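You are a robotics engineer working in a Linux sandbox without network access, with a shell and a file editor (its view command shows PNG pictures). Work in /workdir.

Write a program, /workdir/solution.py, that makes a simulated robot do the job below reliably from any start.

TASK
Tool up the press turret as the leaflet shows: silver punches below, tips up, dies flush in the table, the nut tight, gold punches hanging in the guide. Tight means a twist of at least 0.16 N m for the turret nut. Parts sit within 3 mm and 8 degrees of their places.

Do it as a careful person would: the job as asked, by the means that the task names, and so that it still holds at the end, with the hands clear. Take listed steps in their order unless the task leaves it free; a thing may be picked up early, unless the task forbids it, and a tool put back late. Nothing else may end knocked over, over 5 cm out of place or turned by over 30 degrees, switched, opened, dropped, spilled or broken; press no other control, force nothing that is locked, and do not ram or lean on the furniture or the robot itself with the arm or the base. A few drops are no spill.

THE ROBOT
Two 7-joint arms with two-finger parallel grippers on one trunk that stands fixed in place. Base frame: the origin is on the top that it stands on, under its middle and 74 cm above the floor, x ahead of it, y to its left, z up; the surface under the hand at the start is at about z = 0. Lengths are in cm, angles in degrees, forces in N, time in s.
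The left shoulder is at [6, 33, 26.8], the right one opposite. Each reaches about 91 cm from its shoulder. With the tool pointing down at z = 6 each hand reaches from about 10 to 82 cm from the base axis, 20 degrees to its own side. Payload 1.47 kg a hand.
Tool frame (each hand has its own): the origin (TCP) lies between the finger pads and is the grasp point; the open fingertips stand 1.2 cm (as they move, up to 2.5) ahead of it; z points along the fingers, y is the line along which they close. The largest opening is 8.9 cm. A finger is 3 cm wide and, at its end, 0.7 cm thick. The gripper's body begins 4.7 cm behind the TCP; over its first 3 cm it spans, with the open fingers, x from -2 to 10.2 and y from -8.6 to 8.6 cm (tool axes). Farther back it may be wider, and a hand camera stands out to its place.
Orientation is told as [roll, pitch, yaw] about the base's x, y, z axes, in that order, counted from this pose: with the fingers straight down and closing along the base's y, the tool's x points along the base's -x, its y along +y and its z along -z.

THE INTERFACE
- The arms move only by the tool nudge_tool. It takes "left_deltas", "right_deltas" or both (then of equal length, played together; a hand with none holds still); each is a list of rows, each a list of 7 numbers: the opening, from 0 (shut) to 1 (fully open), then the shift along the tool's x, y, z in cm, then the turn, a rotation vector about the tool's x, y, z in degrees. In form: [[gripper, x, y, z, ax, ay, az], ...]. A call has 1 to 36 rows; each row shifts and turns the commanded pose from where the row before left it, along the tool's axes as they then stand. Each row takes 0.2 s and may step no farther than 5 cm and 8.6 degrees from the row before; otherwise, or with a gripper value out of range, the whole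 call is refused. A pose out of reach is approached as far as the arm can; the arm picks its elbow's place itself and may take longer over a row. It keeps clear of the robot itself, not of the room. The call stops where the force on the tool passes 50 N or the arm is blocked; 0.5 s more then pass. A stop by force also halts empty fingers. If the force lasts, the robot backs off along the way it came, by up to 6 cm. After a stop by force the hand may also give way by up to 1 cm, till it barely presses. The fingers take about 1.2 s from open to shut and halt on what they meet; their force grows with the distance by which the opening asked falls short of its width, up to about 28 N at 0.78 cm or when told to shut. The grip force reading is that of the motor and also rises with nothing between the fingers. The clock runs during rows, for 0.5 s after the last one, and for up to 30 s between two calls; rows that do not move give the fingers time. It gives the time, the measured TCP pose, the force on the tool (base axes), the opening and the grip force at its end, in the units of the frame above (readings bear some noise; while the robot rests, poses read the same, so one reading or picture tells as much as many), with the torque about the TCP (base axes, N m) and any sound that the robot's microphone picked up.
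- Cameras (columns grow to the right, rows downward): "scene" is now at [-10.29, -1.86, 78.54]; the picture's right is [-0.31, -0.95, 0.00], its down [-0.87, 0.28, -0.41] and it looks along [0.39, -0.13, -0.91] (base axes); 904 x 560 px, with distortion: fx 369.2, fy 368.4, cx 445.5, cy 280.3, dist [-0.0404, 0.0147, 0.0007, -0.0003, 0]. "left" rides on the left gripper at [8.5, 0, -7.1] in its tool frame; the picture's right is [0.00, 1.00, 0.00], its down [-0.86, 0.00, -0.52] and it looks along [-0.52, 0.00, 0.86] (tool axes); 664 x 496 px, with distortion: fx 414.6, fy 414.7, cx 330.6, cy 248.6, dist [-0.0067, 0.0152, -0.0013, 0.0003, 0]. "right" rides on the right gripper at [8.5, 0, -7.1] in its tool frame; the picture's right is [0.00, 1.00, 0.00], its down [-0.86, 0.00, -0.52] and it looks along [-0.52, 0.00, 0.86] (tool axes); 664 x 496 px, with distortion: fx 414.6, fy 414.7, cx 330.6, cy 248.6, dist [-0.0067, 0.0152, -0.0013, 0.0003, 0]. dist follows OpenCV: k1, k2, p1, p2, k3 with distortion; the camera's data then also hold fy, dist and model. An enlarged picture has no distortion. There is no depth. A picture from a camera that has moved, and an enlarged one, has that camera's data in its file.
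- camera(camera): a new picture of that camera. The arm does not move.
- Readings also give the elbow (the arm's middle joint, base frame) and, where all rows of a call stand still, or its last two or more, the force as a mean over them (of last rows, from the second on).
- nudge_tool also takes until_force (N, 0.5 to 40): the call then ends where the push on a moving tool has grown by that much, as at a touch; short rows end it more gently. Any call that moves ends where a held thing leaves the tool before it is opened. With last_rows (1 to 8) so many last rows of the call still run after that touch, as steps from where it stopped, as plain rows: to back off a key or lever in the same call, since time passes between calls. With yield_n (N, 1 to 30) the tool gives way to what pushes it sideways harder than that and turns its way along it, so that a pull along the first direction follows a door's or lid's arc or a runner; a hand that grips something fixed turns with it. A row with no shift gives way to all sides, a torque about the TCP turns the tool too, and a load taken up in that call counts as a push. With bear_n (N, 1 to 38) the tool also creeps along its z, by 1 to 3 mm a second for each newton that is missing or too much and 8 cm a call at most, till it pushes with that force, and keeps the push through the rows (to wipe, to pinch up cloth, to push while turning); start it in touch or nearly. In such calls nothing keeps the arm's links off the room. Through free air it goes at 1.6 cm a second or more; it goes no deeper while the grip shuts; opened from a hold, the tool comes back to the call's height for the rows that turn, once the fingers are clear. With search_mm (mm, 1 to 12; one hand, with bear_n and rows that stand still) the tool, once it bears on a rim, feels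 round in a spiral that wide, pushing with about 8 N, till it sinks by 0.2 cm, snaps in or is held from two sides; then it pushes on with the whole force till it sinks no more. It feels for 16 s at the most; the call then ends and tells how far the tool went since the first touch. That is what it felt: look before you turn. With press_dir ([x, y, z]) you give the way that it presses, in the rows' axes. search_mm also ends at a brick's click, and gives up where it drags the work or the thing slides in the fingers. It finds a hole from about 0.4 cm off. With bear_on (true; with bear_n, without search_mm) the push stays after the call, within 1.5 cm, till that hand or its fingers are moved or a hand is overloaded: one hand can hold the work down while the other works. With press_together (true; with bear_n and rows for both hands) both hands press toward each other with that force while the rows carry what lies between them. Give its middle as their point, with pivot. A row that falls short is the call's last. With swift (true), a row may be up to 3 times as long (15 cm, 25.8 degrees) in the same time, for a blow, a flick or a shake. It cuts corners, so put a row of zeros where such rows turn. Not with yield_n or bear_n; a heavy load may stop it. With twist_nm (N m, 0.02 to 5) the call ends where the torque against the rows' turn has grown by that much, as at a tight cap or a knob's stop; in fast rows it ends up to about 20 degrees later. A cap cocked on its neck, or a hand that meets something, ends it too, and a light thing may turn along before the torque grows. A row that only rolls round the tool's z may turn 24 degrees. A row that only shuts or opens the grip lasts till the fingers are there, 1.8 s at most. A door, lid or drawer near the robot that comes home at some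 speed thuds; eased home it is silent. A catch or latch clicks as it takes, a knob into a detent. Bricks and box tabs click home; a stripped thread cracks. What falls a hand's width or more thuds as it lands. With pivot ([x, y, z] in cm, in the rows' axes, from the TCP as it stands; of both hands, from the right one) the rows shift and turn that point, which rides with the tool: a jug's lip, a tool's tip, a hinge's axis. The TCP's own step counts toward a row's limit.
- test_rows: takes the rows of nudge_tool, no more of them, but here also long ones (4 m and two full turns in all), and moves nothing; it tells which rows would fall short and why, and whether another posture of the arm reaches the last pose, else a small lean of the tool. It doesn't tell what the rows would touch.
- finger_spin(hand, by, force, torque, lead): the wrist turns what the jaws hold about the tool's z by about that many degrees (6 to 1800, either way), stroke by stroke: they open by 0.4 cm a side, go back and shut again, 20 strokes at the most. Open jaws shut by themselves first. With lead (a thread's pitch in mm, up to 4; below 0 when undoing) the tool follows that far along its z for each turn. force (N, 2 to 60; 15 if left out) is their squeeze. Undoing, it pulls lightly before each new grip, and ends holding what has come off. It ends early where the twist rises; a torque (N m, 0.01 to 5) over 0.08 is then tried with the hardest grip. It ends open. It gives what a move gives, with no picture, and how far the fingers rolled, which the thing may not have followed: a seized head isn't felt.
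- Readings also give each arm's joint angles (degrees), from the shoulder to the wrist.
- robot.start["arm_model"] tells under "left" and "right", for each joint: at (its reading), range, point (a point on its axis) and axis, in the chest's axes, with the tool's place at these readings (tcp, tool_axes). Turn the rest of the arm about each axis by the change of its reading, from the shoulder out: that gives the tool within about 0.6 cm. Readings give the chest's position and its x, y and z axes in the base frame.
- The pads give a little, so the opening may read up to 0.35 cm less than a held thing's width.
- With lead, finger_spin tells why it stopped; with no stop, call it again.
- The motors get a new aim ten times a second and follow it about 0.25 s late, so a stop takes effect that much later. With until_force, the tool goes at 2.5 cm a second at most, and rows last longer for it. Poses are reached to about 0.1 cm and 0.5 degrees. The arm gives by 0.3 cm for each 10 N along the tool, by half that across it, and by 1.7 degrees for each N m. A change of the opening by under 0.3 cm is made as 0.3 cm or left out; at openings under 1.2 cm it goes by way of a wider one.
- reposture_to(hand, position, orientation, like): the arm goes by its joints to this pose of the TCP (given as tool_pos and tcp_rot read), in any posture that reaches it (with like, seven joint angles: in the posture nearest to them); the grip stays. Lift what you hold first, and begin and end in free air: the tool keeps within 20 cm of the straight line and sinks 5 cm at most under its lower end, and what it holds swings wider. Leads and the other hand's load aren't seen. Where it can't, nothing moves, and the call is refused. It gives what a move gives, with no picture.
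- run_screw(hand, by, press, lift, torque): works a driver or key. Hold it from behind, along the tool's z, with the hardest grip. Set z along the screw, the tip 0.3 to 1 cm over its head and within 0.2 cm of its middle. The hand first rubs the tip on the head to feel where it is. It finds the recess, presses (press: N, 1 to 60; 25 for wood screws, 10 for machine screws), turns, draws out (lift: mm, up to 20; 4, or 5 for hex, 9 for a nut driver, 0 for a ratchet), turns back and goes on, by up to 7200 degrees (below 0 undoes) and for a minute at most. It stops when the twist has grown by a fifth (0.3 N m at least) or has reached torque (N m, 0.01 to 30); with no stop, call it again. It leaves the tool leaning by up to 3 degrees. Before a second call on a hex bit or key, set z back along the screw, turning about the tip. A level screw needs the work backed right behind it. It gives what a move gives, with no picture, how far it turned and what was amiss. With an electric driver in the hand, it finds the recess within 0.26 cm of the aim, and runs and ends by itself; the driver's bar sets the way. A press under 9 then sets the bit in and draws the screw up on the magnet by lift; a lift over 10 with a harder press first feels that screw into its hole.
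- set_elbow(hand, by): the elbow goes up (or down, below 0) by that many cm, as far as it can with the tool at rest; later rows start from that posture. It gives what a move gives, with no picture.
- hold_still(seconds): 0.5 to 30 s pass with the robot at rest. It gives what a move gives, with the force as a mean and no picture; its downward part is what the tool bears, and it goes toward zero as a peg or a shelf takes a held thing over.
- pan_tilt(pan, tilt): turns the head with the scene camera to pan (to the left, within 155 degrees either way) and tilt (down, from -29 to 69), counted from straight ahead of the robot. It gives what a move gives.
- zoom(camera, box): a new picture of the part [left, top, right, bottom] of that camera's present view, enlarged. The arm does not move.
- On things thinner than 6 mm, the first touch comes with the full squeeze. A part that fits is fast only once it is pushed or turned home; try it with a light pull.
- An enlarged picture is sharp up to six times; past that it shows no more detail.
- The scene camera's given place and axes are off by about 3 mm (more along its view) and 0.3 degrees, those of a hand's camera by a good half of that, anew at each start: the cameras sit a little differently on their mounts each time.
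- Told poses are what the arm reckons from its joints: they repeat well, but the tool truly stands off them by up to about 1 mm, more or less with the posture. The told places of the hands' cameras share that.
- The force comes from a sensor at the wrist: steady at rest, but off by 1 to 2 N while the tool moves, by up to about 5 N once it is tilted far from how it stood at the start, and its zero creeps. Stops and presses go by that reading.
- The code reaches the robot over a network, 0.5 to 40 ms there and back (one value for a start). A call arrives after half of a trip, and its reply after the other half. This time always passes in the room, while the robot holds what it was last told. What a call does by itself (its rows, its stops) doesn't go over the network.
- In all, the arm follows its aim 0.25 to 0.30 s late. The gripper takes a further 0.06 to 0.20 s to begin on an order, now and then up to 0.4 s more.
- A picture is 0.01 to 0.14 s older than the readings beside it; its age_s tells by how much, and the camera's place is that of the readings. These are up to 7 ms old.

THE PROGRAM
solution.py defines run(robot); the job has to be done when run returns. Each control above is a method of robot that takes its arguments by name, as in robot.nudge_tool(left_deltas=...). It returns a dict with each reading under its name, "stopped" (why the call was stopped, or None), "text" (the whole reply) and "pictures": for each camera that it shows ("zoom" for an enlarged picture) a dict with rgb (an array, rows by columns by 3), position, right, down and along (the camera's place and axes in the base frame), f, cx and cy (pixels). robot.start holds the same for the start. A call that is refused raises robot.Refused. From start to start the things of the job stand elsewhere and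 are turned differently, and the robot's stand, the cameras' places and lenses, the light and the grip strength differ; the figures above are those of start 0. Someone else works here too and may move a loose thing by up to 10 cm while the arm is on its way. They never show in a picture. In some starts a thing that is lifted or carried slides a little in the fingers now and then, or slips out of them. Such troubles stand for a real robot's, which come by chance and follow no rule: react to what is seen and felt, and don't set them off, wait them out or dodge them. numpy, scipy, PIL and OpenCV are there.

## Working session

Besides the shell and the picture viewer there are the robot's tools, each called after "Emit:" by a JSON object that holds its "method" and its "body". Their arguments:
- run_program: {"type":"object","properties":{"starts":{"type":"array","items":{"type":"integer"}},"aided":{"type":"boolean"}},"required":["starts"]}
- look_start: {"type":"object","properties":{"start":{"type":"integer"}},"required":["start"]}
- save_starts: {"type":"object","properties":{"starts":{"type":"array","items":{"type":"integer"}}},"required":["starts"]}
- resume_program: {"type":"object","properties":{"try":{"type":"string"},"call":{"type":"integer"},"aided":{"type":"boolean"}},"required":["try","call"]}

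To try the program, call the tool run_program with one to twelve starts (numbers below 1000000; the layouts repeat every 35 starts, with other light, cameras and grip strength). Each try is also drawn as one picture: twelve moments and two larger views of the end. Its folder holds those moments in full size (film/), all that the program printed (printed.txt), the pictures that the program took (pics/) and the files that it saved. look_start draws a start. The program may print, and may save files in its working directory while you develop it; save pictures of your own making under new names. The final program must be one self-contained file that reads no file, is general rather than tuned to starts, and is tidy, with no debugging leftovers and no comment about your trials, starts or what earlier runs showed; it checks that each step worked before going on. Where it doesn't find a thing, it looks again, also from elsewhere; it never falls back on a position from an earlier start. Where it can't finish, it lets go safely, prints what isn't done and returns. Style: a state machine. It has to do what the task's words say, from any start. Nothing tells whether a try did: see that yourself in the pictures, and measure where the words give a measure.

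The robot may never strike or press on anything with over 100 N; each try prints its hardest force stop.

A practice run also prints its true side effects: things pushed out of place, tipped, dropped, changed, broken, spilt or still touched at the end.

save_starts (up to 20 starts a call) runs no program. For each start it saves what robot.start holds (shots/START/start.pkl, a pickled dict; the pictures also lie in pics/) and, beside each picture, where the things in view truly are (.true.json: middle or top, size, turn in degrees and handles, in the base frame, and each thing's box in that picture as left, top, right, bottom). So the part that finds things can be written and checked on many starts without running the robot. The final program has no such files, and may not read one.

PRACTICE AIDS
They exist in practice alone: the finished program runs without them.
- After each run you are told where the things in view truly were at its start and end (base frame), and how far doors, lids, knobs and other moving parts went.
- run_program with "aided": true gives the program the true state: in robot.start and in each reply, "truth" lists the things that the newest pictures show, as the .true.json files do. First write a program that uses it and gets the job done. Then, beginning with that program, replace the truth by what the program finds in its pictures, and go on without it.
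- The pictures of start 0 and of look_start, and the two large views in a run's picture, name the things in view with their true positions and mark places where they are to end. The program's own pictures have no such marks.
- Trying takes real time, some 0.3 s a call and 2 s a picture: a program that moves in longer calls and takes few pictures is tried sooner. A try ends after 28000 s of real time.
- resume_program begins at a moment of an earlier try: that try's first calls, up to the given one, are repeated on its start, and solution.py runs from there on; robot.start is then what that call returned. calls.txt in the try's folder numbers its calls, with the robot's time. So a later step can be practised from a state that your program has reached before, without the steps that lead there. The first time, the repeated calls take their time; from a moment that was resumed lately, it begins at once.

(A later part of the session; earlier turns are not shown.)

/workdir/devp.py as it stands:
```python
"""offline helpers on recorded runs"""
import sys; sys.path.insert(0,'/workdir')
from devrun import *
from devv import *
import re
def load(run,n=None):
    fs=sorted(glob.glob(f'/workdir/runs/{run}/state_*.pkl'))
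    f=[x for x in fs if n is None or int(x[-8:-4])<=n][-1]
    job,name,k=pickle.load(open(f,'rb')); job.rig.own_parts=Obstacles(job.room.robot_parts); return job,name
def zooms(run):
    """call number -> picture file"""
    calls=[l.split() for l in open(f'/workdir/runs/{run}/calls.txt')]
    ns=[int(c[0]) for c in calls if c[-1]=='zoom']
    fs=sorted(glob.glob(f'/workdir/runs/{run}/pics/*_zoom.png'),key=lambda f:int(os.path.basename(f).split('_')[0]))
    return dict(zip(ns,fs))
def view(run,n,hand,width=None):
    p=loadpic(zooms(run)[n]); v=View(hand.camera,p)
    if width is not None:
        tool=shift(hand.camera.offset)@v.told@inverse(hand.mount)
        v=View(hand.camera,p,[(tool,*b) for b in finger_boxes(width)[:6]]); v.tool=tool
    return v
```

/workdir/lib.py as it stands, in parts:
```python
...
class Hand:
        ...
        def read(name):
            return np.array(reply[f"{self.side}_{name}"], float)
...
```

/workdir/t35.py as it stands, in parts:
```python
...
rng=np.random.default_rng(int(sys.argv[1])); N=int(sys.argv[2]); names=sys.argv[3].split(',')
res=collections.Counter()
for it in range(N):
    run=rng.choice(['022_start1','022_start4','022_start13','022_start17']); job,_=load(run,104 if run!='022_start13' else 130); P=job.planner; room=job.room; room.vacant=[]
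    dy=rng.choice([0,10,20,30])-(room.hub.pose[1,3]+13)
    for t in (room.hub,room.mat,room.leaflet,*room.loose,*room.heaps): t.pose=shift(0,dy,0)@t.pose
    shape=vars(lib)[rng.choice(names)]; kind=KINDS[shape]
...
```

```bash
cd /workdir && cat src/pa_job.py
```

```text
# ---------------------------------------------------------------------------------------------------------------------
# The job, as a state machine: each state is a method that returns the next one
# ---------------------------------------------------------------------------------------------------------------------

MOST_SETBACKS = 36
SEATED = 0.3                                            # a part counts as seated up to this far over its seat
THREAD_PITCH, THREAD_LENGTH = 1.75, 1.3                 # mm, cm
TIGHT = 0.26                                            # N m, with a reserve over the 0.16 that are asked for


class Job:
    def __init__(self, robot):
        self.robot, self.rig = robot, Rig(robot)
        self.room, self.planner = self.rig.room, Planner(self.rig)
        self.plans = []                                 # (picking, tilts to set the part down with, or None to seat it)
        self.picking = self.tilts = None
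        self.held = None                                # the part in the hand, with its pose in the tool's frame
        self.seat = self.goal = None                    # its seat in the receiver's frame, and as the hand's camera sees it
        self.calibrated, self.confirmed = [], None
        self.nut_tight = False
        self.surveys = self.setbacks = self.tries = 0

    @property
    def hand(self):
        return self.rig.working

    @property
    def kind(self):
        return KINDS[self.picking.thing.shape]

    def to_fit(self):
        """How many parts of each shape are not in the turret yet, in the leaflet's order."""
        return collections.Counter({kind.shape: len(kind.spots) for kind in LEAFLET_ORDER}) - collections.Counter(
            thing.shape for thing in self.room.fitted)

    def step(self, state):
        try:
            return state()
        except (Setback, self.robot.Refused) as setback:
            print(f"{state.__name__}: {setback}")
            self.setbacks += 1
            if state == self.give_up:
                return self.report
            return self.recover if self.setbacks <= MOST_SETBACKS else self.give_up

    # ----- getting to know the room

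    def prepare(self):
        self.rig.unfold()
        find_fixtures(self.rig, (0, -15, 15)[int(self.setbacks) % 3])
        return self.calibrate

    def calibrate(self):
        for hand in self.rig.hands[::-1]:
            if hand not in self.calibrated:
                calibrate(self.rig, hand, not self.calibrated)
                self.calibrated.append(hand)
        return self.search

    def search(self):
        """Finds all loose parts anew; where some stay unseen, it looks on the turret and from other places."""
        self.room.loose = []
        for _ in range(2):
            self.surveys += 1
            missing = spot_parts(self.rig, survey(self.rig, self.surveys - 1), self.to_fit())
            if self.picking and self.kind.shape is next(iter(self.to_fit()), None) and self.kind.shape in missing:
                self.search_turret()
            if len(self.room.loose) >= sum(self.to_fit().values()):
                break
        return self.choose

    def search_turret(self):
        """A part that has left the fingers may have fallen into a seat or onto the turret."""
        kind, room = self.kind, self.room
        point = placed(room.hub.pose, (*room.hub.pose[:2, 3], room.floor(room.hub.middle)))[:3, 3]
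        views = self.rig.look_round(point + 2 * Z, 8.0, slope=24)
        for spot in self.planner.free_spots(kind):
            thing, height = over_seat(kind, self.planner.receiver(kind).pose @ shift(spot + kind.seat * Z), views)
            if thing:
                (room.fitted if height < SEATED and kind.shape is not NUT else room.loose).append(thing)
                return
        room.loose += filter(None, [part_near(room, views, point, 6.0, [kind.shape])])

    # ----- taking a part

    def choose(self):
        shape = next(iter(self.to_fit()), None)
        if shape is None:
            return self.inspect
        things = [thing for thing in self.room.loose if thing.shape is shape]
        if not things:
            raise Setback(f"no {shape.name} is to be seen")
        if shape is NUT and flat_distance(things[0].middle, self.room.hub.middle) < 0.5:
            return self.regrip_nut
        self.plans = self.planner.plans(things)
        if not self.plans:
            for hand in self.rig.hands:
                hand.barred.clear()
            raise Setback(f"there is no room to take a {shape.name}")
        return self.approach

    def approach(self):
        for self.picking, self.tilts in self.plans:
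            hand = self.picking.hand
            self.rig.use(hand)
            hand.opening = self.picking.opening
            with contextlib.suppress(NoWay):
                self.rig.travel(hand, self.picking.hover(), onward=[self.picking.tool])
                return self.sight
        self.setbacks += 0.25
        return self.choose if self.setbacks <= MOST_SETBACKS else self.give_up

    def sight(self):
        """Makes sure that the part is still there, and corrects the aim."""
        picking, thing, room = self.picking, self.picking.thing, self.room
        views = [self.hand.look(surroundings(thing.shape, thing.pose, 1.2))]
        prior, slack = thing.pose, (0.05, 0.05, 0.05, 1, 1, 2)
        height = room.height_over_floor(thing.shape, aligned(prior, Z))
        if lean(prior) < 3 and abs(height) < 0.3:
            prior, slack = raised(aligned(prior, Z), -height), (0.1, 0.1, 0.01, 0.1, 0.1, 2)
        poses = [prior @ turn(Z, spin) for spin in ([0] if thing.shape.round else range(-36, 36, 6))]
        seen = best_fit(thing.shape, poses, grid(0.6, 0.6, 0.06), 0.06, views, slack, starts=2)
        if seen.score > 0.33 and np.linalg.norm(turn_of(inverse(prior) @ seen.pose)) < 9:
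            picking.tool, thing.pose = seen.pose @ inverse(thing.pose) @ picking.tool, seen.pose
        elif thing is not self.confirmed:
            self.hand.rise()
            room.loose.remove(thing)
            self.confirmed = examine(self.rig, thing.middle, [thing.shape])
            if self.confirmed is None:
                raise Setback(f"the {thing.shape.name} is no longer where it was")
            room.loose.append(self.confirmed)
            return self.choose
        return self.take

    def take(self):
        picking, hand, name = self.picking, self.hand, self.kind.shape.name
        hand.move(shift(-0.6 * way_in(picking.tool)) @ picking.hover(), pace=1.0, rest=0)
        if hand.feel(picking.tool, 6, pace=0.5):
            hand.barred.append(picking.tool)
            raise Setback(f"the fingers met something on their way to the {name}")
        hand.settle(picking.tool, 0.1)
        hand.grip(picking.width - 1.2 if picking.width > 4 else 0)
        if not hand.holds(picking.width, picking.least):
            hand.grip(picking.opening)
            hand.barred.append(picking.tool)
            raise Setback(f"the fingers missed the {name}")
        self.room.loose.remove(picking.thing)
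        pose = inverse(hand.pose) @ picking.tool @ inverse(picking.grip)
        self.held, self.tries = Thing(self.kind.shape, pose if by_the_ends(picking.grip) else between_fingers(pose)), 0
        hand.move(raised(hand.pose, 1.5), pace=0.6, rest=0)
        return self.carry if self.tilts is None else self.set_aside

    # ----- seating it

    def carry(self):
        kind, hand, grip = self.kind, self.hand, inverse(self.held.pose)
        for spot in self.planner.free_spots(kind):
            for _, _, tool, self.seat in self.planner.seatings(kind, spot, grip, hand)[:3]:
                with contextlib.suppress(NoWay):
                    self.rig.travel(hand, raised(tool, kind.entry - kind.drop(grip) + HOVER), self.held, onward=[tool])
                    return self.line_up
        return self.set_aside

    def line_up(self):
        """Sees the part and its receiver in one picture, so that the arm's errors do not count."""
        kind, hand, held, receiver = self.kind, self.hand, self.held, self.planner.receiver(self.kind)
        self.tries += 1
        if self.tries > 5:
            raise Setback(f"the {kind.shape.name} does not go in")
        if not hand.holds(kind.width):
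            raise Setback(f"the {kind.shape.name} has left its place between the fingers")
        mouth = place(receiver.pose @ self.seat, kind.entry * Z) + 2.5 * np.vstack([np.eye(3), -np.eye(3)])
        views = [hand.look(np.vstack([surroundings(held.shape, hand.pose @ held.pose, 1.2), mouth]))]
        before, seen = held.pose, in_fingers(held, hand, views)
        if seen.score < 0.25:
            raise Setback(f"the {kind.shape.name} is not to be made out in the fingers")
        held.pose = inverse(hand.pose) @ seen.pose
        if np.linalg.norm(place(held.pose, held.shape.skin) - place(before, held.shape.skin), axis=1).max() > 0.45:
            return self.carry
        self.goal = receiver.pose @ self.seat
        if kind.spots is STATIONS:
            seen = fit(receiver.shape, receiver.pose, views, (0.08, 0.08, 0.02, 0.05, 0.05, 0.5), reaches=WIDE)
            if seen.score < 0.15:
                raise Setback(f"the {receiver.shape.name} is not to be made out")
            self.goal = seen.pose @ self.seat
        return self.insert

    def over_goal(self, height):
        """The tool's pose with the held part this high over its seat."""
        return raised(self.goal, height) @ inverse(self.held.pose)

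    def height(self):
        return (self.hand.pose @ self.held.pose)[2, 3] - self.goal[2, 3]

    def insert(self):
        """Comes down in stages, each of which makes up for what the joints' friction has left of the one before."""
        kind, hand = self.kind, self.hand
        drop = kind.drop(inverse(self.held.pose))
        far_enough = THREAD_LENGTH + 0.3 if kind.shape is NUT else max(drop + 0.25, 0.7)
        for height in (1.0, 0.6, 0.3):
            hand.move(self.over_goal(kind.entry + height), pace=0.5)
        if kind.entry < 3 or not hand.feel(self.over_goal(drop + 0.8), 14, pace=0.4):
            hand.feel(self.over_goal(drop or -0.1), 6 if kind.shape is NUT else 12, pace=0.15)
        if self.height() > far_enough and hand.holds(kind.width) and self.tries > 2:
            hand.play(hand.still(4), bear_n=12, search_mm=3, press_dir=(-hand.pose[2, :3]).tolist())
        if not hand.holds(kind.width):
            raise Setback(f"the {kind.shape.name} has slipped from the fingers")
        if self.height() > far_enough:
            hand.move(raised(hand.pose, kind.entry + HOVER - self.height()), pace=0.8)
            return self.line_up
        return self.tighten if kind.shape is NUT else self.release

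    def tighten(self):
        hand, start = self.hand, self.hand.pose[2, 3]
        self.held = None
        for _ in range(8):
            hand.note(self.robot.finger_spin(hand=hand.side, by=900, lead=THREAD_PITCH, torque=TIGHT))
            if hand.stopped or start - hand.pose[2, 3] > THREAD_LENGTH + 0.1:
                break
        self.nut_tight = "twist" in (hand.stopped or "")
        return self.release

    def regrip_nut(self):
        """Goes on with a nut that is on its stud.  One that has jammed short of its seat is first undone by a turn."""
        nut = next(thing for thing in self.room.loose if thing.shape is NUT)
        hand, kind = self.picking.hand, self.kind
        seatings = self.planner.seatings(kind, MIDDLE[0], self.picking.grip, hand)
        if not seatings:
            raise Setback("the hand does not get to the nut on its stud")
        _, _, tool, self.seat = seatings[0]
        self.goal = self.room.hub.pose @ self.seat
        height = nut.pose[2, 3] - self.goal[2, 3]
        tool = raised(tool, height)
        self.rig.use(hand)
        hand.opening = kind.width + 2
        self.rig.travel(hand, raised(tool, 4), onward=[tool])
        if hand.feel(tool, 6):
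            raise Setback("the fingers met something on their way to the nut")
        hand.settle(tool, 0.05)
        hand.grip(0)
        self.room.loose.remove(nut)
        if self.nut_tight and height > SEATED:
            hand.note(self.robot.finger_spin(hand=hand.side, by=-360, lead=-THREAD_PITCH, torque=2 * TIGHT))
        return self.tighten

    def let_go(self):
        hand = self.hand
        hand.grip(min(hand.width, self.picking.width) + RELEASE_GAP)
        self.held = None
        hand.move(shift(2.5 * way_in(hand.pose)) @ hand.pose, raised(hand.pose, 6), pace=1.2)

    def release(self):
        self.let_go()
        self.tries = 0
        return self.check

    def check(self):
        """Sees whether the part has gone home."""
        kind, seat = self.kind, self.planner.receiver(self.kind).pose @ self.seat
        thing, height = over_seat(kind, self.goal, [self.hand.look(surroundings(kind.shape, self.goal, 1.2))])
        if thing is None or height > SEATED:
            self.hand.rise()
            views = self.rig.look_round(Thing(kind.shape, seat).middle, kind.shape.radius + 3, slope=24)
            thing, height = over_seat(kind, seat, views)
        if thing and height <= SEATED and (self.nut_tight or kind.shape is not NUT):
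            self.room.fitted.append(Thing(kind.shape, seat @ turn(Z, turn_of(inverse(seat) @ thing.pose)[2])))
            return self.choose
        if thing and kind.shape is DIE and self.tries < 2:
            return self.press
        raise Setback(f"the {kind.shape.name} is not home")

    def press(self):
        """Pushes a die that has stuck on its way down flush, with the shut fingers."""
        hand, kind = self.picking.hand, self.kind
        tool = raised(self.goal @ self.picking.grip, kind.drop(self.picking.grip) - 0.15)
        self.tries += 1
        self.rig.use(hand)
        hand.opening = 0
        self.rig.travel(hand, raised(tool, 3))
        hand.feel(tool, 25, pace=0.15)
        hand.opening = kind.width + RELEASE_GAP
        hand.move(raised(tool, 6), pace=1.2, rest=3)
        return self.check

    # ----- putting it down, to take it better

    def set_aside(self):
        kind, hand, held, planner = self.kind, self.hand, self.held, self.planner
        seen = in_fingers(held, hand, [hand.look(surroundings(held.shape, hand.pose @ held.pose, 2.5))],
                          1.2 if hand.holds(kind.width) else 3.6)
        if seen.score > 0.35:
            held.pose = inverse(hand.pose) @ seen.pose
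        self.setbacks += 0.25
        finders = [planner.stagings] * (kind.shape is next(iter(self.to_fit()))) + [planner.settings]
        choices = sorted(kind.rests(), key=lambda tilts: tilts != self.tilts)
        for tool, pose in itertools.chain(*(itertools.islice(find(kind, inverse(held.pose), hand, tilts), 5)
                                            for find in finders for tilts in choices)):
            with contextlib.suppress(NoWay):
                self.rig.travel(hand, raised(tool, 2.0 if seen.score > 0.35 else 5.0), held, onward=[tool])
                hand.feel(raised(tool, -0.6), 4, pace=0.12)
                self.let_go()
                hand.rise()
                found = examine(self.rig, Thing(kind.shape, pose).middle, [kind.shape])
                if found is None:
                    raise Setback(f"the {kind.shape.name} did not stay where it was put")
                self.room.loose.append(found)
                return self.choose if self.setbacks <= MOST_SETBACKS else self.give_up
        self.put_down()
        raise Setback(f"there was no good place for the {kind.shape.name}")

    def put_down(self):
        """Lowers the held part onto a free place just as it is held."""
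        hand = self.hand
        for spot in self.planner.free_places()[:8]:
            with contextlib.suppress(NoWay):
                middle = place(hand.pose, self.held.middle)
                self.rig.travel(hand, shift(spot + 9 * Z - middle) @ hand.pose, self.held)
                break
        hand.feel(raised(hand.pose, -hand.pose[2, 3]), 5)
        self.let_go()

    # ----- troubles, and the end

    def still_held(self):
        """Whether the part is between the fingers at all, once these have come to rest."""
        if self.held:
            self.hand.grip(self.hand.opening)
            if not self.hand.holds(FULL_OPENING, 0.5):
                self.held = None
        return self.held is not None

    def recover(self):
        """Gets the hand free and empty, and then looks at everything anew."""
        hand = self.hand
        if len(self.calibrated) < 2:
            self.rig.working = None
            return self.prepare
        if self.still_held():
            pose, hub = hand.pose @ self.held.pose, self.room.hub
            under = HUB.length + MAT_TOP if flat_distance(pose[:3, 3], hub.middle) < 2 else self.room.floor(pose[:3, 3])
            hand.feel(raised(hand.pose, max(0.5, under + 2 - self.held.shape.lowest(pose))), 20, pace=0.5)
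        if self.still_held():
            self.tilts = None
            return self.set_aside
        if hand:
            hand.opening = max(hand.width, hand.opening)
            hand.rise()
        return self.search

    def inspect(self):
        """With the hands clear of it, the turret has to show the parts on its top in their seats."""
        self.hand.rise()
        views = self.rig.look_round(self.planner.receiver(KINDS[UPPER]).middle, 7.0, slope=24)
        for fitted in [thing for thing in self.room.fitted if thing.shape is UPPER]:
            thing, height = over_seat(KINDS[UPPER], fitted.pose, views)
            if thing is None or height > SEATED:
                self.room.fitted.remove(fitted)
                raise Setback("an upper punch is not home")
        self.rig.use(None)
        return self.report

    def give_up(self):
        if self.still_held():
            self.put_down()
        if self.hand:
            self.hand.rise()
        self.rig.use(None)
        return self.report

    def report(self):
        left = ", ".join(f"{count} x {shape.name}" for shape, count in self.to_fit().items())
        print(f"Not done: {left} not fitted." if left else "The turret is tooled up.")


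def run(robot):
    job = Job(robot)
    state = job.prepare
    while state:
        state = job.step(state)
```

```bash
cd /workdir && cat src/p9_plan.py; cat devrun.py; cat lg.sh
```

```text
# ---------------------------------------------------------------------------------------------------------------------
# Planning: how to take a part, and how to bring it to its seat or, for a better grip, to a free place
# ---------------------------------------------------------------------------------------------------------------------

@dataclass(eq=False)
class Kind:
    """Where the parts of one shape belong, and how they are held.  Heights count from a part's foot."""
    shape: Shape
    spots: list                                         # its places in the receiver's frame, seen from above
    receiver: Shape
    seat: float                                         # the height of its foot over the receiver's
    entry: float                                        # how far over its seat it meets the receiver
    width: float                                        # between the fingers
    band: tuple                                         # the stretch that has this width
    sunk: float                                         # up to here the receiver is in the fingers' way
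    holds: list                                         # the grips that suit the seat, the best first: see `grips`
    rights_itself: float = 0                            # from this lean it settles on its foot
    most_drop: float = 1.4                              # up to this far over its seat the receiver guides it

    def drop(self, grip):
        """How far over its seat the part has to be let go from this grip (the tool's pose in its frame)."""
        tips = place(grip, [(x, 0, fingertip(self.width)) for x in (-1.5, 1.5)])
        return max(0.0, self.sunk + 0.12 - tips[:, 2].min())

    def rests(self):
        """The tilts with which it may be put down: those that leave it standing, and then the one of lying."""
        standing = sorted({0, self.rights_itself / 2, self.rights_itself})
        return [standing, [{LOWER: 94, UPPER: 86}.get(self.shape, 90)]] if self.shape.round else [standing]


MIDDLE = [np.zeros(3)]
LEAFLET_ORDER = [
    Kind(LOWER, STATIONS, HUB, 1.6, 2.4, 1.4, (1.45, 4.75), 2.4,
         [(-25, 2.7, 0), (-32, 2.7, 0), (-18, 2.9, -0.45), (12, 3.5, 0.45), (-40, 2.7, 0), (-40, 1.6, 0), (-32, 1.6, 0)]),
    Kind(TABLE, MIDDLE, HUB, 5.8, 12.8, 3.3, (3.0, 7.06), 5.8, [(0, 5.6, 0), (-9, 5.4, 0), (9, 5.4, 0)], 12),
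    Kind(DIE, STATIONS, TABLE, 1.2, 1.8, 2.4, (0.08, 1.72), 1.8,
         [(-6, 0.85, 0), (6, 0.85, 0), (0, 0.95, -0.45), (0, 0.95, 0.45), (-15, 0.8, 0), (15, 0.8, 0)], 25),
    Kind(GUIDE, MIDDLE, HUB, 13.0, 5.6, 3.3, (2.0, 3.46), 2.0, [(0, 2.25, 0), (-9, 2.25, 0), (9, 2.25, 0)], 12),
    Kind(NUT, MIDDLE, HUB, 16.6, 2.0, 3.2, (0.52, 1.68), 0.0, [(0, 0.55, 0)], 20),
    Kind(UPPER, STATIONS, GUIDE, -3.8, 5.8, 1.9, (5.9, 6.7), 5.8,
         [(0, 5.65, 0), (-15, 5.4, 0), (15, 5.4, 0), (-30, 4.8, 0), (30, 4.8, 0), (-40, 4.8, 0), (40, 4.8, 0), (-50, 4.4, 0),
          (50, 4.4, 0)], most_drop=2.3)]
KINDS = {kind.shape: kind for kind in LEAFLET_ORDER}
SPINS = [turn(Z, 7.5 * k) for k in range(48)]
MOST_TILT = 62                                          # of the hand
HOVER = 1.6                                             # a part is lined up this far over its receiver
RELEASE_GAP = 0.8                                       # by how much the fingers open to let go


@functools.lru_cache(maxsize=None)
def grips(width, band, slant, depth, offset=0):
    """Poses of the tool, in a part's frame, that take it by its sides along the band; the best first.

    The tool stands at this slant to the part, its fingers reach down to this height, and their tips' middle lies about
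    this far off the part's axis.
    """
    tip, sine, options = fingertip(width), abs(math.sin(math.radians(slant))), []
    axis = np.outer(np.arange(band[0] + 0.025, band[1], 0.05), Z)
    grip = raised(DOWN @ turn(Y, slant) @ shift(0, 0, -tip), depth + 1.5 * sine)
    for sideways in np.arange(-2.4, 2.5, 0.15):
        x, _, z = place(inverse(shift(sideways, 0, 0) @ grip), axis).T
        touch = (np.abs(x) < 1.3) & (z < tip - 0.2 * sine) & (z > tip - 3)
        if 0.05 * touch.sum() > 0.55:
            firmness = min(0.05 * touch.sum(), 2.0) - 0.2 * abs(x[touch].mean()) - 0.8 * abs(sideways - offset)
            options.append((-firmness, shift(sideways, 0, 0) @ grip))
    return [grip for _, grip in easiest(options)]


def end_grips(shape, way, sideways):
    """Poses of the tool, in a part's frame, that take it by its two ends; the deepest first."""
    return [shift(shape.length / 2 * Z) @ turn(X, 90 * way) @ shift(sideways, 0, beyond - fingertip(shape.length))
            for beyond in (0.5, 0.35, 0.2)]


def by_the_ends(grip):
    return abs(grip[2, 1]) > 0.7


def levelled(thing):
    """The thing's pose, turned about its own axis till its y is level."""
    return placed(turn(Z, heading(thing.pose[:3, 2])) @ turn(Y, lean(thing.pose)), thing.pose[:3, 3])


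def levelling(grip):
    """The turns about its own axis that let a tilted part be held from above, with a level line of closing."""
    if by_the_ends(grip):
        return [turn(Z, -heading(grip[:3, 2]))]
    return [turn(Z, degrees - heading(grip[:3, 1])) for degrees in (90, -90)]


def way_in(tool):
    """The direction from which the fingers come round a part: from above, but square to the line of their closing."""
    return unit(Z - tool[2, 1] * tool[:3, 1])


@dataclass
class Picking:
    thing: Thing
    hand: Hand
    tool: np.ndarray
    grip: np.ndarray                                    # the tool's pose in the part's frame
    opening: float
    width: float                                        # of the part between the fingers, at the most
    least: float                                        # and at the least

    def hover(self):
        """The tool's pose with the fingers over the thing."""
        rise = place(self.thing.pose, self.thing.shape.skin)[:, 2].max() + 1.5 - place(self.tool, hand_boxes(2.0)[2])[:, 2].min()
        return shift(max(6.0, rise) * way_in(self.tool)) @ self.tool


class Planner:
    def __init__(self, rig):
        self.rig, self.room = rig, rig.room

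    def with_postures(self, options, hands, obstacles, most):
        """Adds a hand and its effort to the options (effort, tool pose, ...), till each hand has enough of them."""
        found = []
        for hand in hands:
            reached = ((effort + self.rig.effort(hand, tool, obstacles), hand, tool, *rest) for effort, tool, *rest in easiest(options))
            found += itertools.islice((option for option in reached if option[0] < 25), most)
        return easiest(found)

    def pickings(self, thing, choices, hands, width, least=None):
        """(effort, picking) for the ways to take the thing from any side, with the first of these grips that clears the floor."""
        obstacles, options = self.room.obstacles(without=[thing]).above(self.room.floor(thing.middle) + 0.1), []
        ends = [np.eye(4), shift(DIE.length * Z) @ turn(Y, 180)] if thing.shape is DIE else [np.eye(4)]
        for end, spin in itertools.product(ends, SPINS[::2] if choices else ()):
            pose = levelled(thing) @ end @ spin
            tool = pose @ choices[0]
            if angle_between(tool[:3, 2], -Z) > MOST_TILT or abs(tool[2, 1]) > 0.2:
                continue
            grip = next((grip for grip in choices if self.room.fingers_over_floor(pose @ grip, width) > 0.15), None)
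            if grip is not None:
                tool = pose @ grip
                effort, opening = min((crowding(obstacles.to_gripper(tool, width + gap)) + extra, width + gap)
                                      for gap, extra in ((2.0, 0), (1.1, 0.5), (0.7, 6)))
                options.append((effort + 3 * abs(tool[2, 1]), tool, grip if thing.shape.round else inverse(thing.pose) @ tool, opening))
        return [(effort + 0.5 * (hand is not self.rig.working), Picking(thing, hand, *rest, width, least or width))
                for effort, hand, *rest in self.with_postures(options, hands, obstacles, 5)]

    # ----- straight to the seat

    def receiver(self, kind):
        return next(thing for thing in (self.room.hub, *self.room.fitted) if thing.shape is kind.receiver)

    def free_spots(self, kind):
        """Those near the robot come first, as not every hand and grip gets there."""
        pose = self.receiver(kind).pose
        return [spot for spot in sorted(kind.spots, key=lambda spot: place(pose, spot)[0]) if not any(
            thing.shape is kind.shape and flat_distance(thing.middle, place(pose, spot)) < 1.5 for thing in self.room.fitted)]

    def seatings(self, kind, spot, grip, hand, reserve=0.0):
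        """(effort, hand, tool pose, seat in the receiver's frame) for the ways to seat a part that is held with this grip."""
        drop = kind.drop(grip)
        if drop > kind.most_drop - reserve or by_the_ends(grip):
            return []
        receiver, options = self.receiver(kind).pose, []
        obstacles = self.room.obstacles().above(receiver[2, 3] + kind.seat + kind.sunk + 0.1)
        for spin in SPINS if kind.shape.round else [turn(Z, 72 * k) for k in range(5)]:
            seat = shift(spot + kind.seat * Z) @ spin
            tool, hovering = receiver @ seat @ shift(drop * Z) @ grip, receiver @ seat @ shift((kind.entry + HOVER) * Z)
            effort = crowding(obstacles.to_gripper(tool, kind.width + RELEASE_GAP))
            if kind.spots is STATIONS:
                sight = line((hovering @ grip @ hand.mount)[:3, 3], Thing(kind.shape, hovering).middle, 0.5)[0]
                effort += 10 * max(0.0, 1.6 - self.room.hub.gap(sight).min())
            options.append((effort, tool, seat))
        return self.with_postures(options, [hand], obstacles, 6)

    def direct(self, things):
        """(effort, picking) for the ways to take one of these like things straight to a seat."""
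        kind, options = KINDS[things[0].shape], []
        for spot in self.free_spots(kind):
            known = {}

            def seating(hand, grip):
                key = hand, grip.tobytes()
                if key not in known:
                    known[key] = min((option[0] for option in self.seatings(kind, spot, grip, hand, 0.2)), default=math.inf)
                return known[key]

            for rank, hold in enumerate(kind.holds):
                if options and options[0][0] < 0.5 * rank + 2.5:
                    break
                choices = grips(kind.width, kind.band, *hold)
                hands = [hand for hand in self.rig.hands if not kind.shape.round or seating(hand, choices[0]) < math.inf]
                options = easiest(options + [(effort + 0.5 * rank + seating(picking.hand, picking.grip), picking)
                                             for thing in things if hands
                                             for effort, picking in self.pickings(thing, choices, hands, kind.width)])
            if options:
                break
        return options

    # ----- by way of a free place

    def free_places(self, without=()):
        """Places on the floor with room all round, the best first."""
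        places = floor_places(self.room, 3.0)
        beyond = self.room.beyond_mat(places)
        places = places[(beyond < -3.5) | ((beyond > 4) & (beyond < 9) & (np.abs(places[:, 0] - self.room.mat.pose[0, 3]) < 10))]
        points = self.room.obstacles(without).points[::3, :2]
        room = np.array([np.linalg.norm(points - spot[:2], axis=1).min() for spot in places])
        merit = np.minimum(room, 9) - 2 * (places[:, 2] < MAT_TOP) - 0.04 * np.abs(places[:, 1])
        return [places[k] for k in np.argsort(-merit) if room[k] > 3]

    def settings(self, kind, grip, hand, tilts, without=()):
        """Yields (tool pose, the part's pose) for ways to set a held part down, leaning by one of the tilts."""
        obstacles, width = self.room.obstacles(without), kind.shape.length if by_the_ends(grip) else kind.width
        for spot in self.free_places(without)[:14]:
            options = []
            for tilt, spin in itertools.product(tilts, SPINS[::4]):
                pose = shift(spot) @ spin @ resting(kind.shape, tilt, 0)
                pose = min((pose @ roll for roll in ([np.eye(4)] if tilt == 0 else levelling(grip))), key=lambda p: (p @ grip)[2, 2])
                tool = pose @ grip
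                fall = max(0.0, 0.08 - self.room.fingers_over_floor(tool, width))
                if angle_between(tool[:3, 2], -Z) <= MOST_TILT + 6 and fall < 0.5:
                    gap = min(obstacles.to_gripper(tool, width + 1.2), obstacles.to_part(kind.shape, pose) - 1)
                    options.append((crowding(gap - 0.5) + 0.02 * (tilt if tilt < 45 else 0) + 2 * fall, tool, pose))
            for effort, _, tool, pose in self.with_postures(options, [hand], obstacles, 12):
                if effort < 4:
                    yield tool, pose

    def stagings(self, kind, grip, hand, tilts, without=()):
        """Yields those settings from which the part can be taken on to its seat."""
        loose = self.room.loose
        for tool, pose in itertools.islice(self.settings(kind, grip, hand, tilts, without), 40):
            standing = lean(pose) < 45
            thing = Thing(kind.shape, placed(aligned(pose, Z), (*pose[:2, 3], self.room.floor(pose[:3, 3]))) if standing else pose)
            self.room.loose = [other for other in loose if other not in without]
            try:
                onward = self.direct([thing])
                good = onward and onward[0][0] < 12 or not standing and next(self.detours(thing, 1), None)
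            finally:
                self.room.loose = loose
            if good:
                yield tool, pose

    def upright_first(self, thing, choices, width, least=None):
        """The pickings for several choices of grips, the more upright the hand the better."""
        return easiest([(effort + angle_between(picking.tool[:3, 2], -Z) / 40, picking) for choice in choices
                        for effort, picking in self.pickings(thing, choice, self.rig.hands, width, least)[:2]])

    def firm_pickings(self, thing):
        """(effort, picking) for the ways to take the thing by its band, at any slant."""
        kind = KINDS[thing.shape]
        holds = itertools.product(range(-120, 121, 15), (kind.holds[0][1], kind.band[0] + 0.1))
        return self.upright_first(thing, [grips(kind.width, kind.band, *hold) for hold in holds], kind.width)

    def odd_pickings(self, thing):
        """(effort, picking) for the ways to take a fallen thing wherever there is room for the fingers."""
        shape = thing.shape
        if not shape.round or not 45 < lean(thing.pose) < 135:
            return []
        holds = itertools.product((-120, -105, -90, -75, -60, 60, 75, 90, 105, 120), np.arange(-1.6, shape.length - 1, 0.6))
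        sides = [grips(2 * shape.radius, (0.1, shape.length - 0.1), *hold) for hold in holds]
        ends = [end_grips(shape, way, sideways) for way in (1, -1) for sideways in np.linspace(-1.1, 1.1, 5)]
        return easiest(self.upright_first(thing, sides, 2 * shape.radius, 0.8) + self.upright_first(thing, ends, shape.length))

    def detours(self, thing, depth=2):
        """Yields (picking, tilts) for ways to put the thing down, leaning by one of the tilts, where it is better to take."""
        kind, options = KINDS[thing.shape], self.firm_pickings(thing)
        for tilts in kind.rests()[:depth]:
            for _, picking in options[:14]:
                if next(self.stagings(kind, picking.grip, picking.hand, tilts, [thing]), None):
                    yield picking, tilts

    def removals(self, thing):
        """Yields (picking, tilts) for ways to get the thing out of a tight place, as it stands or lies."""
        kind = KINDS[thing.shape]
        tilts = kind.rests()[0 if lean(thing.pose) < 45 else -1]
        for _, picking in easiest(self.firm_pickings(thing) + self.odd_pickings(thing))[:14]:
            if next(self.settings(kind, picking.grip, picking.hand, tilts, [thing]), None):
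                yield picking, tilts

    def plans(self, things):
        """Some (picking, tilts) that get one of these like things nearer to its seat; without tilts it goes right there."""
        def distance(other):
            return min(flat_distance(other.middle, thing.middle) for thing in things)

        neighbours = sorted((other for other in self.room.loose if other not in things and distance(other) < 10), key=distance)
        plans = [(picking, None) for _, picking in self.direct(things)[:8]]
        for find, among in ((self.detours, things), (self.removals, things), (self.removals, neighbours)):
            plans = plans or list(itertools.islice(itertools.chain.from_iterable(map(find, among)), 3))
        return plans


"""dev driver: logs, pickles the job after each state (state_CALLS.pkl), can resume"""
import sys; sys.path.insert(0,'/workdir')
from devh import *
import lib, glob, os, traceback
from lib import *
def save(job,state,robot):
    pickle.dump((job,state.__name__ if state else None,robot.n),open(f'state_{robot.n:04d}.pkl','wb'))
def attach(job,robot):
    job.robot=job.rig.robot=robot
    for h in job.rig.hands: h.robot=robot; h.__dict__.setdefault('barred',[])
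    job.rig.own_parts=Obstacles(job.room.robot_parts)
def drive(robot,resume=None,until=None,hook=None,verbose=()):
    out=sys.stdout; quiet(); robot=Counted(robot); t0=time.time(); hooks()
    if resume:
        job,name,robot.n=pickle.load(open(resume,'rb')); attach(job,robot); state=getattr(job,name) if name else None
        for h in job.rig.hands: h.note(robot.start) if f'{h.side}_tool_pos' in robot.start else None
    else:
        job=Job(robot); state=job.prepare
    if hook: state=hook(job,state)
    try:
        while state:
            robot.verbose=state.__name__ in verbose
            print(f'== [{robot.n}] t={robot.clock:.0f} real={time.time()-t0:.0f} {state.__name__}',job.held.shape.name if job.held else '',job.hand.side if job.hand else '')
            name=state.__name__; sb=job.setbacks
            state=job.step(state)
            if name=='search': print('\n'.join(f'     {t.shape.name} {t.middle} lean {lean(t.pose):.0f}' for t in job.room.loose))
            if name=='choose' and job.plans:
                p=job.plans[0][0]; print('     plan',p.thing.shape.name,p.thing.middle,p.hand.side,'yaw %.0f lean %.0f'%(attitude(p.tool)[0],np.linalg.norm(attitude(p.tool)[1])),p.opening,job.plans[0][1])
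            save(job,state,robot)
            if until and until(job,state): break
    except Exception:
        traceback.print_exc(file=sys.stdout); print('CRASH',traceback.format_exc()[-300:],file=out)
    print(f'left: {dict((s.name,c) for s,c in job.to_fit().items())} setbacks {job.setbacks} real {time.time()-t0:.0f}',file=out)
def hooks():
    f0=lib.fit
    def f(shape,pose,views,*a,**k):
        r=f0(shape,pose,views,*a,**k)
        if sys._getframe(1).f_code.co_name not in ('sightings','register'):
            print(f'      fit {sys._getframe(1).f_code.co_name} {shape.name}: {r.pose[:3,3]} lean {lean(r.pose):.1f} yaw {heading(r.pose[:3,0]):.1f} score {r.score:.2f}/{r.core:.2f} moved {r.pose[:3,3]-pose[:3,3]} {turn_of(r.pose@inverse(pose))}')
        return r
    lib.fit=f
    def wrapm(name):
        m0=getattr(Hand,name)
        def m(h,*a,**k):
            r=m0(h,*a,**k); e=h.pose[:3,3]-a[0][:3,3] if name!='grip' else ''
            print(f'      {name} [{h.robot.n}] at {h.pose[:3,3]} err {e} F {h.force} T {h.torque} w {h.width} {h.stopped or ""}'); return r
        setattr(Hand,name,m)
    for n in ('feel','settle','grip'): wrapm(n)
    e0=lib.examine
    def ex(rig,point,shapes):
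        r=e0(rig,point,shapes); print('      examine',point,'->',r and (r.shape.name,r.middle,round(lean(r.pose)))); return r
    lib.examine=ex
#!/bin/bash
# setbacks with context: lg.sh rundir [before] [after]
grep -n -E '^[a-z_]+: ' -B${2:-6} -A${3:-0} $1/log.txt | cut -c1-${4:-210}
```

```bash
cd /workdir && python3 - <<'E'
import re
s=open('t35.py').read()
s=s.replace("job,_=load(run,104 if run!='022_start13' else 130)","job=first(run)")
s=s.replace("res=collections.Counter()","""res=collections.Counter()
def first(run):
    for f in sorted(glob.glob(f'/workdir/runs/{run}/state_*.pkl')):
        job,_=load(run,int(f[-8:-4]))
        if job.room.loose: return job""")
open('t35.py','w').write(s)
E
(timeout 500 python3 t35.py 1 25 UPPER > tmp/t35a.txt 2>&1 &) ; timeout 500 python3 t35.py 2 25 LOWER > tmp/t35b.txt 2>&1; sleep 5; cat tmp/t35a.txt tmp/t35b.txt
```

```text
upper punch hub y -13 [-7.63 -9.03  0.79] tilt 86 dir 114 none 2 s
upper punch hub y -13 [ -6.03 -10.22   0.79] tilt 86 dir 46 none 2 s
upper punch hub y -3 [  0.77 -34.98  -0.01] tilt 86 dir -10 none 2 s
('upper punch', 'direct') 8
('upper punch', 'none') 3
('upper punch', 'via [86] w1.9') 14
lower punch hub y -3 [-4.78 23.14  0.79] tilt 94 dir 152 via [94] w1.4 19 s
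lower punch hub y 17 [-0.81 39.82 -0.01] tilt 94 dir -110 via [94] w1.4 77 s
lower punch hub y -13 [ 8.99 -9.1   0.79] tilt 94 dir 147 via [94] w1.4 27 s
lower punch hub y -3 [-14.25  36.33  -0.01] tilt 94 dir -179 none 4 s
lower punch hub y 7 [-2.67 11.16  0.79] tilt 94 dir -78 via [94] w1.4 58 s
lower punch hub y 7 [ -2.25 -13.01   0.79] tilt 94 dir 159 via [94] w1.4 76 s
lower punch hub y -13 [-4.55 13.75  0.79] tilt 94 dir 161 via [94] w1.4 15 s
lower punch hub y 17 [-5.22 23.86  0.79] tilt 94 dir 168 via [94] w1.4 23 s
lower punch hub y -13 [-5.81 45.81 -0.01] tilt 94 dir -116 via [94] w1.4 18 s
('lower punch', 'direct') 7
('lower punch', 'none') 1
('lower punch', 'via [0] w1.4') 1
('lower punch', 'via [94] w1.4') 10
('lower punch', 'via [94] w1.9') 5
('lower punch', 'via [94] w6.8001') 1
```

```bash
cd /workdir && cat src/p6_hand.py src/p7_rig.py
```

```text
# ---------------------------------------------------------------------------------------------------------------------
# Moving a hand and taking pictures
# ---------------------------------------------------------------------------------------------------------------------

class Setback(Exception):
    """A step did not work out."""


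class NoWay(Setback):
    """The arm cannot get to a pose; it has not moved."""


def tool_pose(position, yaw, tilt=0.0):
    """The fingers down, and the camera looking towards the yaw; the tilt lifts the camera's side of the hand."""
    return shift(position) @ turn(Z, yaw) @ DOWN @ turn(Y, tilt)


def attitude(tool):
    """The tool's yaw, and the rotation vector that leans it from there."""
    plumb = aligned(tool, -Z)
    return heading(-plumb[:3, 0]), turn_of(tool @ inverse(plumb))


def enlarged(robot, camera, box, boxes=()):
    box = np.clip(np.ravel(box), 0, np.tile(camera.size, 2))
    return View(camera, robot.zoom(camera=camera.name, box=[float(edge) for edge in box])["pictures"]["zoom"], boxes)


def box_around(camera, pose, points, most=6.0):
    """The box round these points in the picture of a camera at this pose, for an enlargement of `most` at the most."""
    local = place(inverse(pose), points)
    uv = np.clip(camera.f * local[:, :2] / np.maximum(local[:, 2:], 1.0) + camera.centre, 0, camera.size)
    half = camera.size / 2 * max(1 / most, *(np.ptp(uv, axis=0) / camera.size))
    middle = np.clip((uv.min(axis=0) + uv.max(axis=0)) / 2, half, camera.size - half)
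    return [middle - half, middle + half]


def surroundings(shape, pose, margin, top=None):
    """Points that enclose the shape, or its part below `top`, with a margin."""
    return place(pose, np.vstack([circle(0, 0, shape.radius + margin, z, 1.0)[0]
                                  for z in (-margin, (shape.length if top is None else top) + margin)]))


class Hand:
    """One arm with its gripper and camera.  Every move is reckoned from the measured pose."""

    def __init__(self, robot, side):
        start = robot.start
        chest = shift(start["chest position"])
        chest[:3, :3] = Rotation.from_matrix(np.array(start["chest axes"]).T).as_matrix()
        self.robot, self.side, self.sign = robot, side, 1 if side == "left" else -1
        self.arm = Arm(start["arm_model"][side], chest)
        self.camera = Camera(side, start["pictures"][side])
        self.note(start)
        self.mount = inverse(self.pose) @ told_pose(start["pictures"][side])
        self.opening = FULL_OPENING
        self.barred = []                                # poses that the arm has turned out not to reach
        self.parking = tool_pose(self.arm.shoulder + (17, 27 * self.sign, 12), 180 + 58 * self.sign)

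    def note(self, reply):
        def read(name):
            return np.array(reply[f"{self.side}_{name}"], float)
        self.pose = shift(read("tool_pos") + self.camera.offset)
        self.pose[:3, :3] = Rotation.from_euler("xyz", read("tcp_rot"), degrees=True).as_matrix() @ DOWN[:3, :3]
        self.joints, self.force, self.torque = read("joint angles"), read("contact_force"), read("ft_torque")
        self.width, self.stopped = float(read("width")), reply["stopped"]
        return reply

    def rows(self, poses, pace, swing=8.4, start=None):
        """Rows through the poses, of at most `pace` cm and `swing` degrees each."""
        rows, here = [], self.pose if start is None else start
        for pose in poses:
            step, spin = pose[:3, 3] - here[:3, 3], turn_of(inverse(here) @ pose)
            count = max(1, math.ceil(np.linalg.norm(step) / pace), math.ceil(np.linalg.norm(spin) / swing))
            for _ in range(count):
                rows.append([self.opening / FULL_OPENING, *(here[:3, :3].T @ step / count), *(spin / count)])
                here = shift(step / count) @ here @ turn(spin / count)
        return [[float(number) for number in row] for row in rows]

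    def still(self, count):
        return [[self.opening / FULL_OPENING] + [0.0] * 6] * count

    def play(self, rows, **options):
        for first in range(0, len(rows), 36):
            reply = self.note(self.robot.nudge_tool(**{f"{self.side}_deltas": rows[first:first + 36]}, **options))
            if self.stopped or "out of reach" in reply["text"]:
                break
        return reply

    def reaches(self, poses):
        """Whether the robot itself finds that the arm can go through the poses."""
        rows = self.rows(poses[::-1][::math.ceil(len(poses) / 36)][::-1], math.inf, math.inf)
        return "fall short" not in self.robot.test_rows(**{f"{self.side}_deltas": rows})["text"]

    def move(self, *poses, pace=4.5, rest=1):
        """Goes through the poses in free air."""
        self.play(self.rows(poses, pace) + self.still(rest))
        self.confirm(poses[-1])

    def confirm(self, pose):
        error = inverse(pose) @ self.pose
        if self.stopped or np.linalg.norm(error[:3, 3]) > 1.0 or np.linalg.norm(turn_of(error)) > 3:
            raise Setback(f"the {self.side} hand did not get through: {self.stopped or 'it fell short'}")

    def reposture(self, pose):
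        """Goes to the pose by the joints, into the elbow-up posture."""
        angles = Rotation.from_matrix(pose[:3, :3] @ DOWN[:3, :3].T).as_euler("xyz", degrees=True)
        self.note(self.robot.reposture_to(hand=self.side, position=pose[:3, 3].tolist(), orientation=angles.tolist(),
                                          like=self.arm.posture(pose).tolist()))
        self.confirm(pose)

    def settle(self, pose, tolerance):
        """Makes up for the joints' friction, till the tool is this near to the pose."""
        for _ in range(3):
            if np.linalg.norm(pose[:3, 3] - self.pose[:3, 3]) > tolerance:
                self.move(pose)

    def rise(self):
        """Goes straight up, to where the fingers are over everything on the mat."""
        self.play(self.rows([raised(self.pose, max(0.1, 25 - self.pose[2, 3]))], 2.5))

    def feel(self, pose, force, pace=0.3):
        """Goes towards the pose until the push has grown by the force; tells whether it touched something."""
        self.play(self.rows([pose], pace), until_force=force)
        return bool(self.stopped)

    def grip(self, opening):
        self.opening = float(np.clip(opening, 0, FULL_OPENING))
        self.play(self.still(1))

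    def holds(self, width, least=None):
        """Whether the fingers have halted on a thing of this width, or of a lesser one down to `least`."""
        return max(self.opening + 0.35, (least or width) - 0.4) < self.width < width + 0.2

    def look(self, points, most=6.0):
        """An enlarged picture of the points."""
        return self.picture(box_around(self.camera, self.pose @ self.mount, points, most))

    def picture(self, box):
        return enlarged(self.robot, self.camera, box, [(self.pose, *box) for box in finger_boxes(self.width)[:6]])

    def sweep_to(self, goal, joints):
        """Poses from here to the goal, on a straight line but for a bend round the shoulder; the wrist does not wind up."""
        ends = []
        for pose, angles in ((self.pose, self.joints), (goal, joints)):
            yaw, leaning = attitude(pose)
            wrist = pose[:3, 3] - WRIST * pose[:3, 2] - self.arm.shoulder
            winding = 180 + self.sign * angles[6]
            ends.append(np.r_[wrist, leaning, winding + wrap(yaw - heading(wrist) - winding)])
        change = ends[1] - ends[0]
        turning = abs(change[6] + wrap(heading(ends[1]) - heading(ends[0]))) + np.linalg.norm(change[3:6])
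        nearest = min(25.0, *(math.hypot(*end[:2]) for end in ends))
        poses = []
        for t in np.linspace(0, 1, 2 + int(max(np.linalg.norm(change[:3]) / 3.8, turning / 7.5))):
            between = ends[0] + t * change
            between[:2] *= max(1, nearest / math.hypot(*between[:2]))
            axes = turn(between[3:6]) @ tool_pose(np.zeros(3), heading(between) + between[6])
            poses.append(placed(axes, self.arm.shoulder + between[:3] + WRIST * axes[:3, 2]))
        return poses


# ---------------------------------------------------------------------------------------------------------------------
# The two hands in the room.  One works while the other waits at its side
# ---------------------------------------------------------------------------------------------------------------------

TRAVEL_ROOM = 1.6
TALLEST_PART = 8.0                                      # an empty hand travels over it, as things may have been moved


def crowding(gap):
    """How unwelcome a gap is: not at all from 1.5 cm on, and beyond measure under 2 mm."""
    return math.inf if gap < 0.2 else max(0.0, 1.5 - gap) ** 2 / (gap + 0.1)


def easiest(options):
    """Those of the options (effort, ...) that can be done, the easiest first."""
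    return sorted((option for option in options if option[0] < 25), key=lambda option: option[0])


class Rig:
    def __init__(self, robot):
        self.robot = robot
        self.hands = [Hand(robot, side) for side in ("left", "right")]
        self.scene = Camera("scene", robot.start["pictures"]["scene"])
        self.room = Room([hand.arm.shoulder for hand in self.hands])
        self.own_parts = Obstacles(self.room.robot_parts)
        self.working = None

    def unfold(self):
        """Takes both hands up and aside, whatever their postures."""
        for hand in self.hands:
            hand.play(hand.rows([placed(hand.pose, (*hand.pose[:2, 3], hand.parking[2, 3]))], 4.5))
        for hand in sorted(self.hands, key=lambda hand: flat_distance(hand.pose[:3, 3], hand.parking[:3, 3])):
            hand.reposture(hand.parking)

    def use(self, hand):
        if self.working not in (None, hand):
            self.travel(self.working, self.working.parking)
            if abs(self.working.joints[2]) > 45:
                self.working.reposture(self.working.parking)
        self.working = hand

    def route(self, hand, goal, load=None):
        """Straight up, across as low as things allow, and straight down: three lists of poses.

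        The load is a thing with its pose in the tool's frame.
        """
        joints = hand.arm.posture(goal)
        if joints is None:
            raise NoWay(f"the {hand.side} hand cannot reach that far")
        across = hand.sweep_to(goal, joints)
        obstacles = self.room.obstacles()
        opening = hand.width if load else max(hand.width, hand.opening)

        def clear(tool):
            room = obstacles.to_gripper(tool, opening), obstacles.to_links(tool[None, :3, 3] - WRIST * tool[:3, 2])
            if load:
                room += obstacles.to_part(load.shape, tool @ load.pose), load.shape.lowest(tool @ load.pose) - MAT_TOP
            return min(*room, place(tool, hand_boxes(2.0)[2])[:, 2].min() - (MAT_TOP if load else TALLEST_PART)) > TRAVEL_ROOM

        heights = []
        for pose in across:
            heights.append(pose[2, 3] + next((lift for lift in range(40) if clear(raised(pose, lift))), 0))
        heights = np.array([max(heights[max(0, k - 1):k + 2]) for k in range(len(heights))])
        heights = np.minimum(np.maximum.accumulate(heights), np.maximum.accumulate(heights[::-1])[::-1])
        across = [raised(pose, height - pose[2, 3]) for pose, height in zip(across, heights)]
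        return across[:1], across[1:], [goal]

    def travel(self, hand, goal, load=None, onward=()):
        """Takes the hand to the goal, provided that the arm can go on from there through the onward poses."""
        self.use(hand)
        up, across, down = self.route(hand, goal, load)
        if not hand.reaches([*up, *across, *down, *onward]):
            hand.barred.append([goal, *onward][-1])
            raise NoWay(f"the {hand.side} arm finds no way")
        rows = []
        for poses, start, pace in ((up, hand.pose, 3.0), (across, up[0], 4.9), (down, across[-1], 3.0)):
            if len(poses) > 1 or np.abs(poses[0] - start).max() > 0.01:
                rows += hand.rows(poses, pace, start=start) + hand.still(1)
        hand.play(rows + hand.still(1))
        hand.confirm(goal)

    def effort(self, hand, pose, obstacles):
        """How unwelcome the arm's posture is for this pose of the tool."""
        joints = hand.arm.posture(pose)
        if joints is None or any(np.abs(pose - other)[:3].max(axis=0) @ (3, 3, 3, 0.5) < 1.5 for other in hand.barred):
            return math.inf
        balls = hand.arm.balls(joints)
        room = min(obstacles.to_links(balls), balls[:, 2].min() - LINK_RADIUS - MAT_TOP)
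        cramped = max(0.0, 2 - self.own_parts.to_links(balls)) ** 2 / 4 + crowding(self.own_parts.to_gripper(pose, 4.0))
        return hand.arm.strain(joints) + crowding(room - 0.5) + cramped + np.abs(joints - hand.joints).max() / 600

    def aim(self, point, yaws, slope, distance):
        """Brings a hand's camera to look at the point, at this slope from the vertical and towards one of the yaws."""
        mount, obstacles, options = self.hands[0].mount, self.room.obstacles(), []
        for hand, yaw in itertools.product(self.hands, yaws):
            pose = tool_pose(np.zeros(3), yaw, angle_between(mount[:3, 2], Z) - slope)
            pose = placed(pose, point - place(pose @ mount, distance * Z))
            effort = self.effort(hand, pose, obstacles) + crowding(obstacles.to_gripper(pose, FULL_OPENING) - 1.5)
            options.append((effort + 0.5 * (hand is not self.working), hand, pose))
        for _, hand, pose in easiest(options)[:6]:
            hand.opening = FULL_OPENING
            with contextlib.suppress(NoWay):
                self.travel(hand, pose)
                return hand
        return None

    def look_down(self, point):
        """Pictures from straight above the point, which together fill a hand camera's view."""
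        hand = self.aim(point, range(0, 360, 30), 0, 41)
        corners = itertools.product((0, 0.48), repeat=2) if hand else ()
        return [hand.picture(hand.camera.size * np.array([corner, np.add(corner, 0.52)])) for corner in corners]

    def look_round(self, point, radius, slope=18, distance=36):
        """Close pictures of what is within the radius of the point, from three sides."""
        views = []
        for side in (0, 120, 240):
            hand = self.aim(point, range(side - 40, side + 41, 20), slope, distance)
            if hand:
                views.append(hand.look(point + radius * np.vstack([np.eye(3), -np.eye(3)])))
        return views
```

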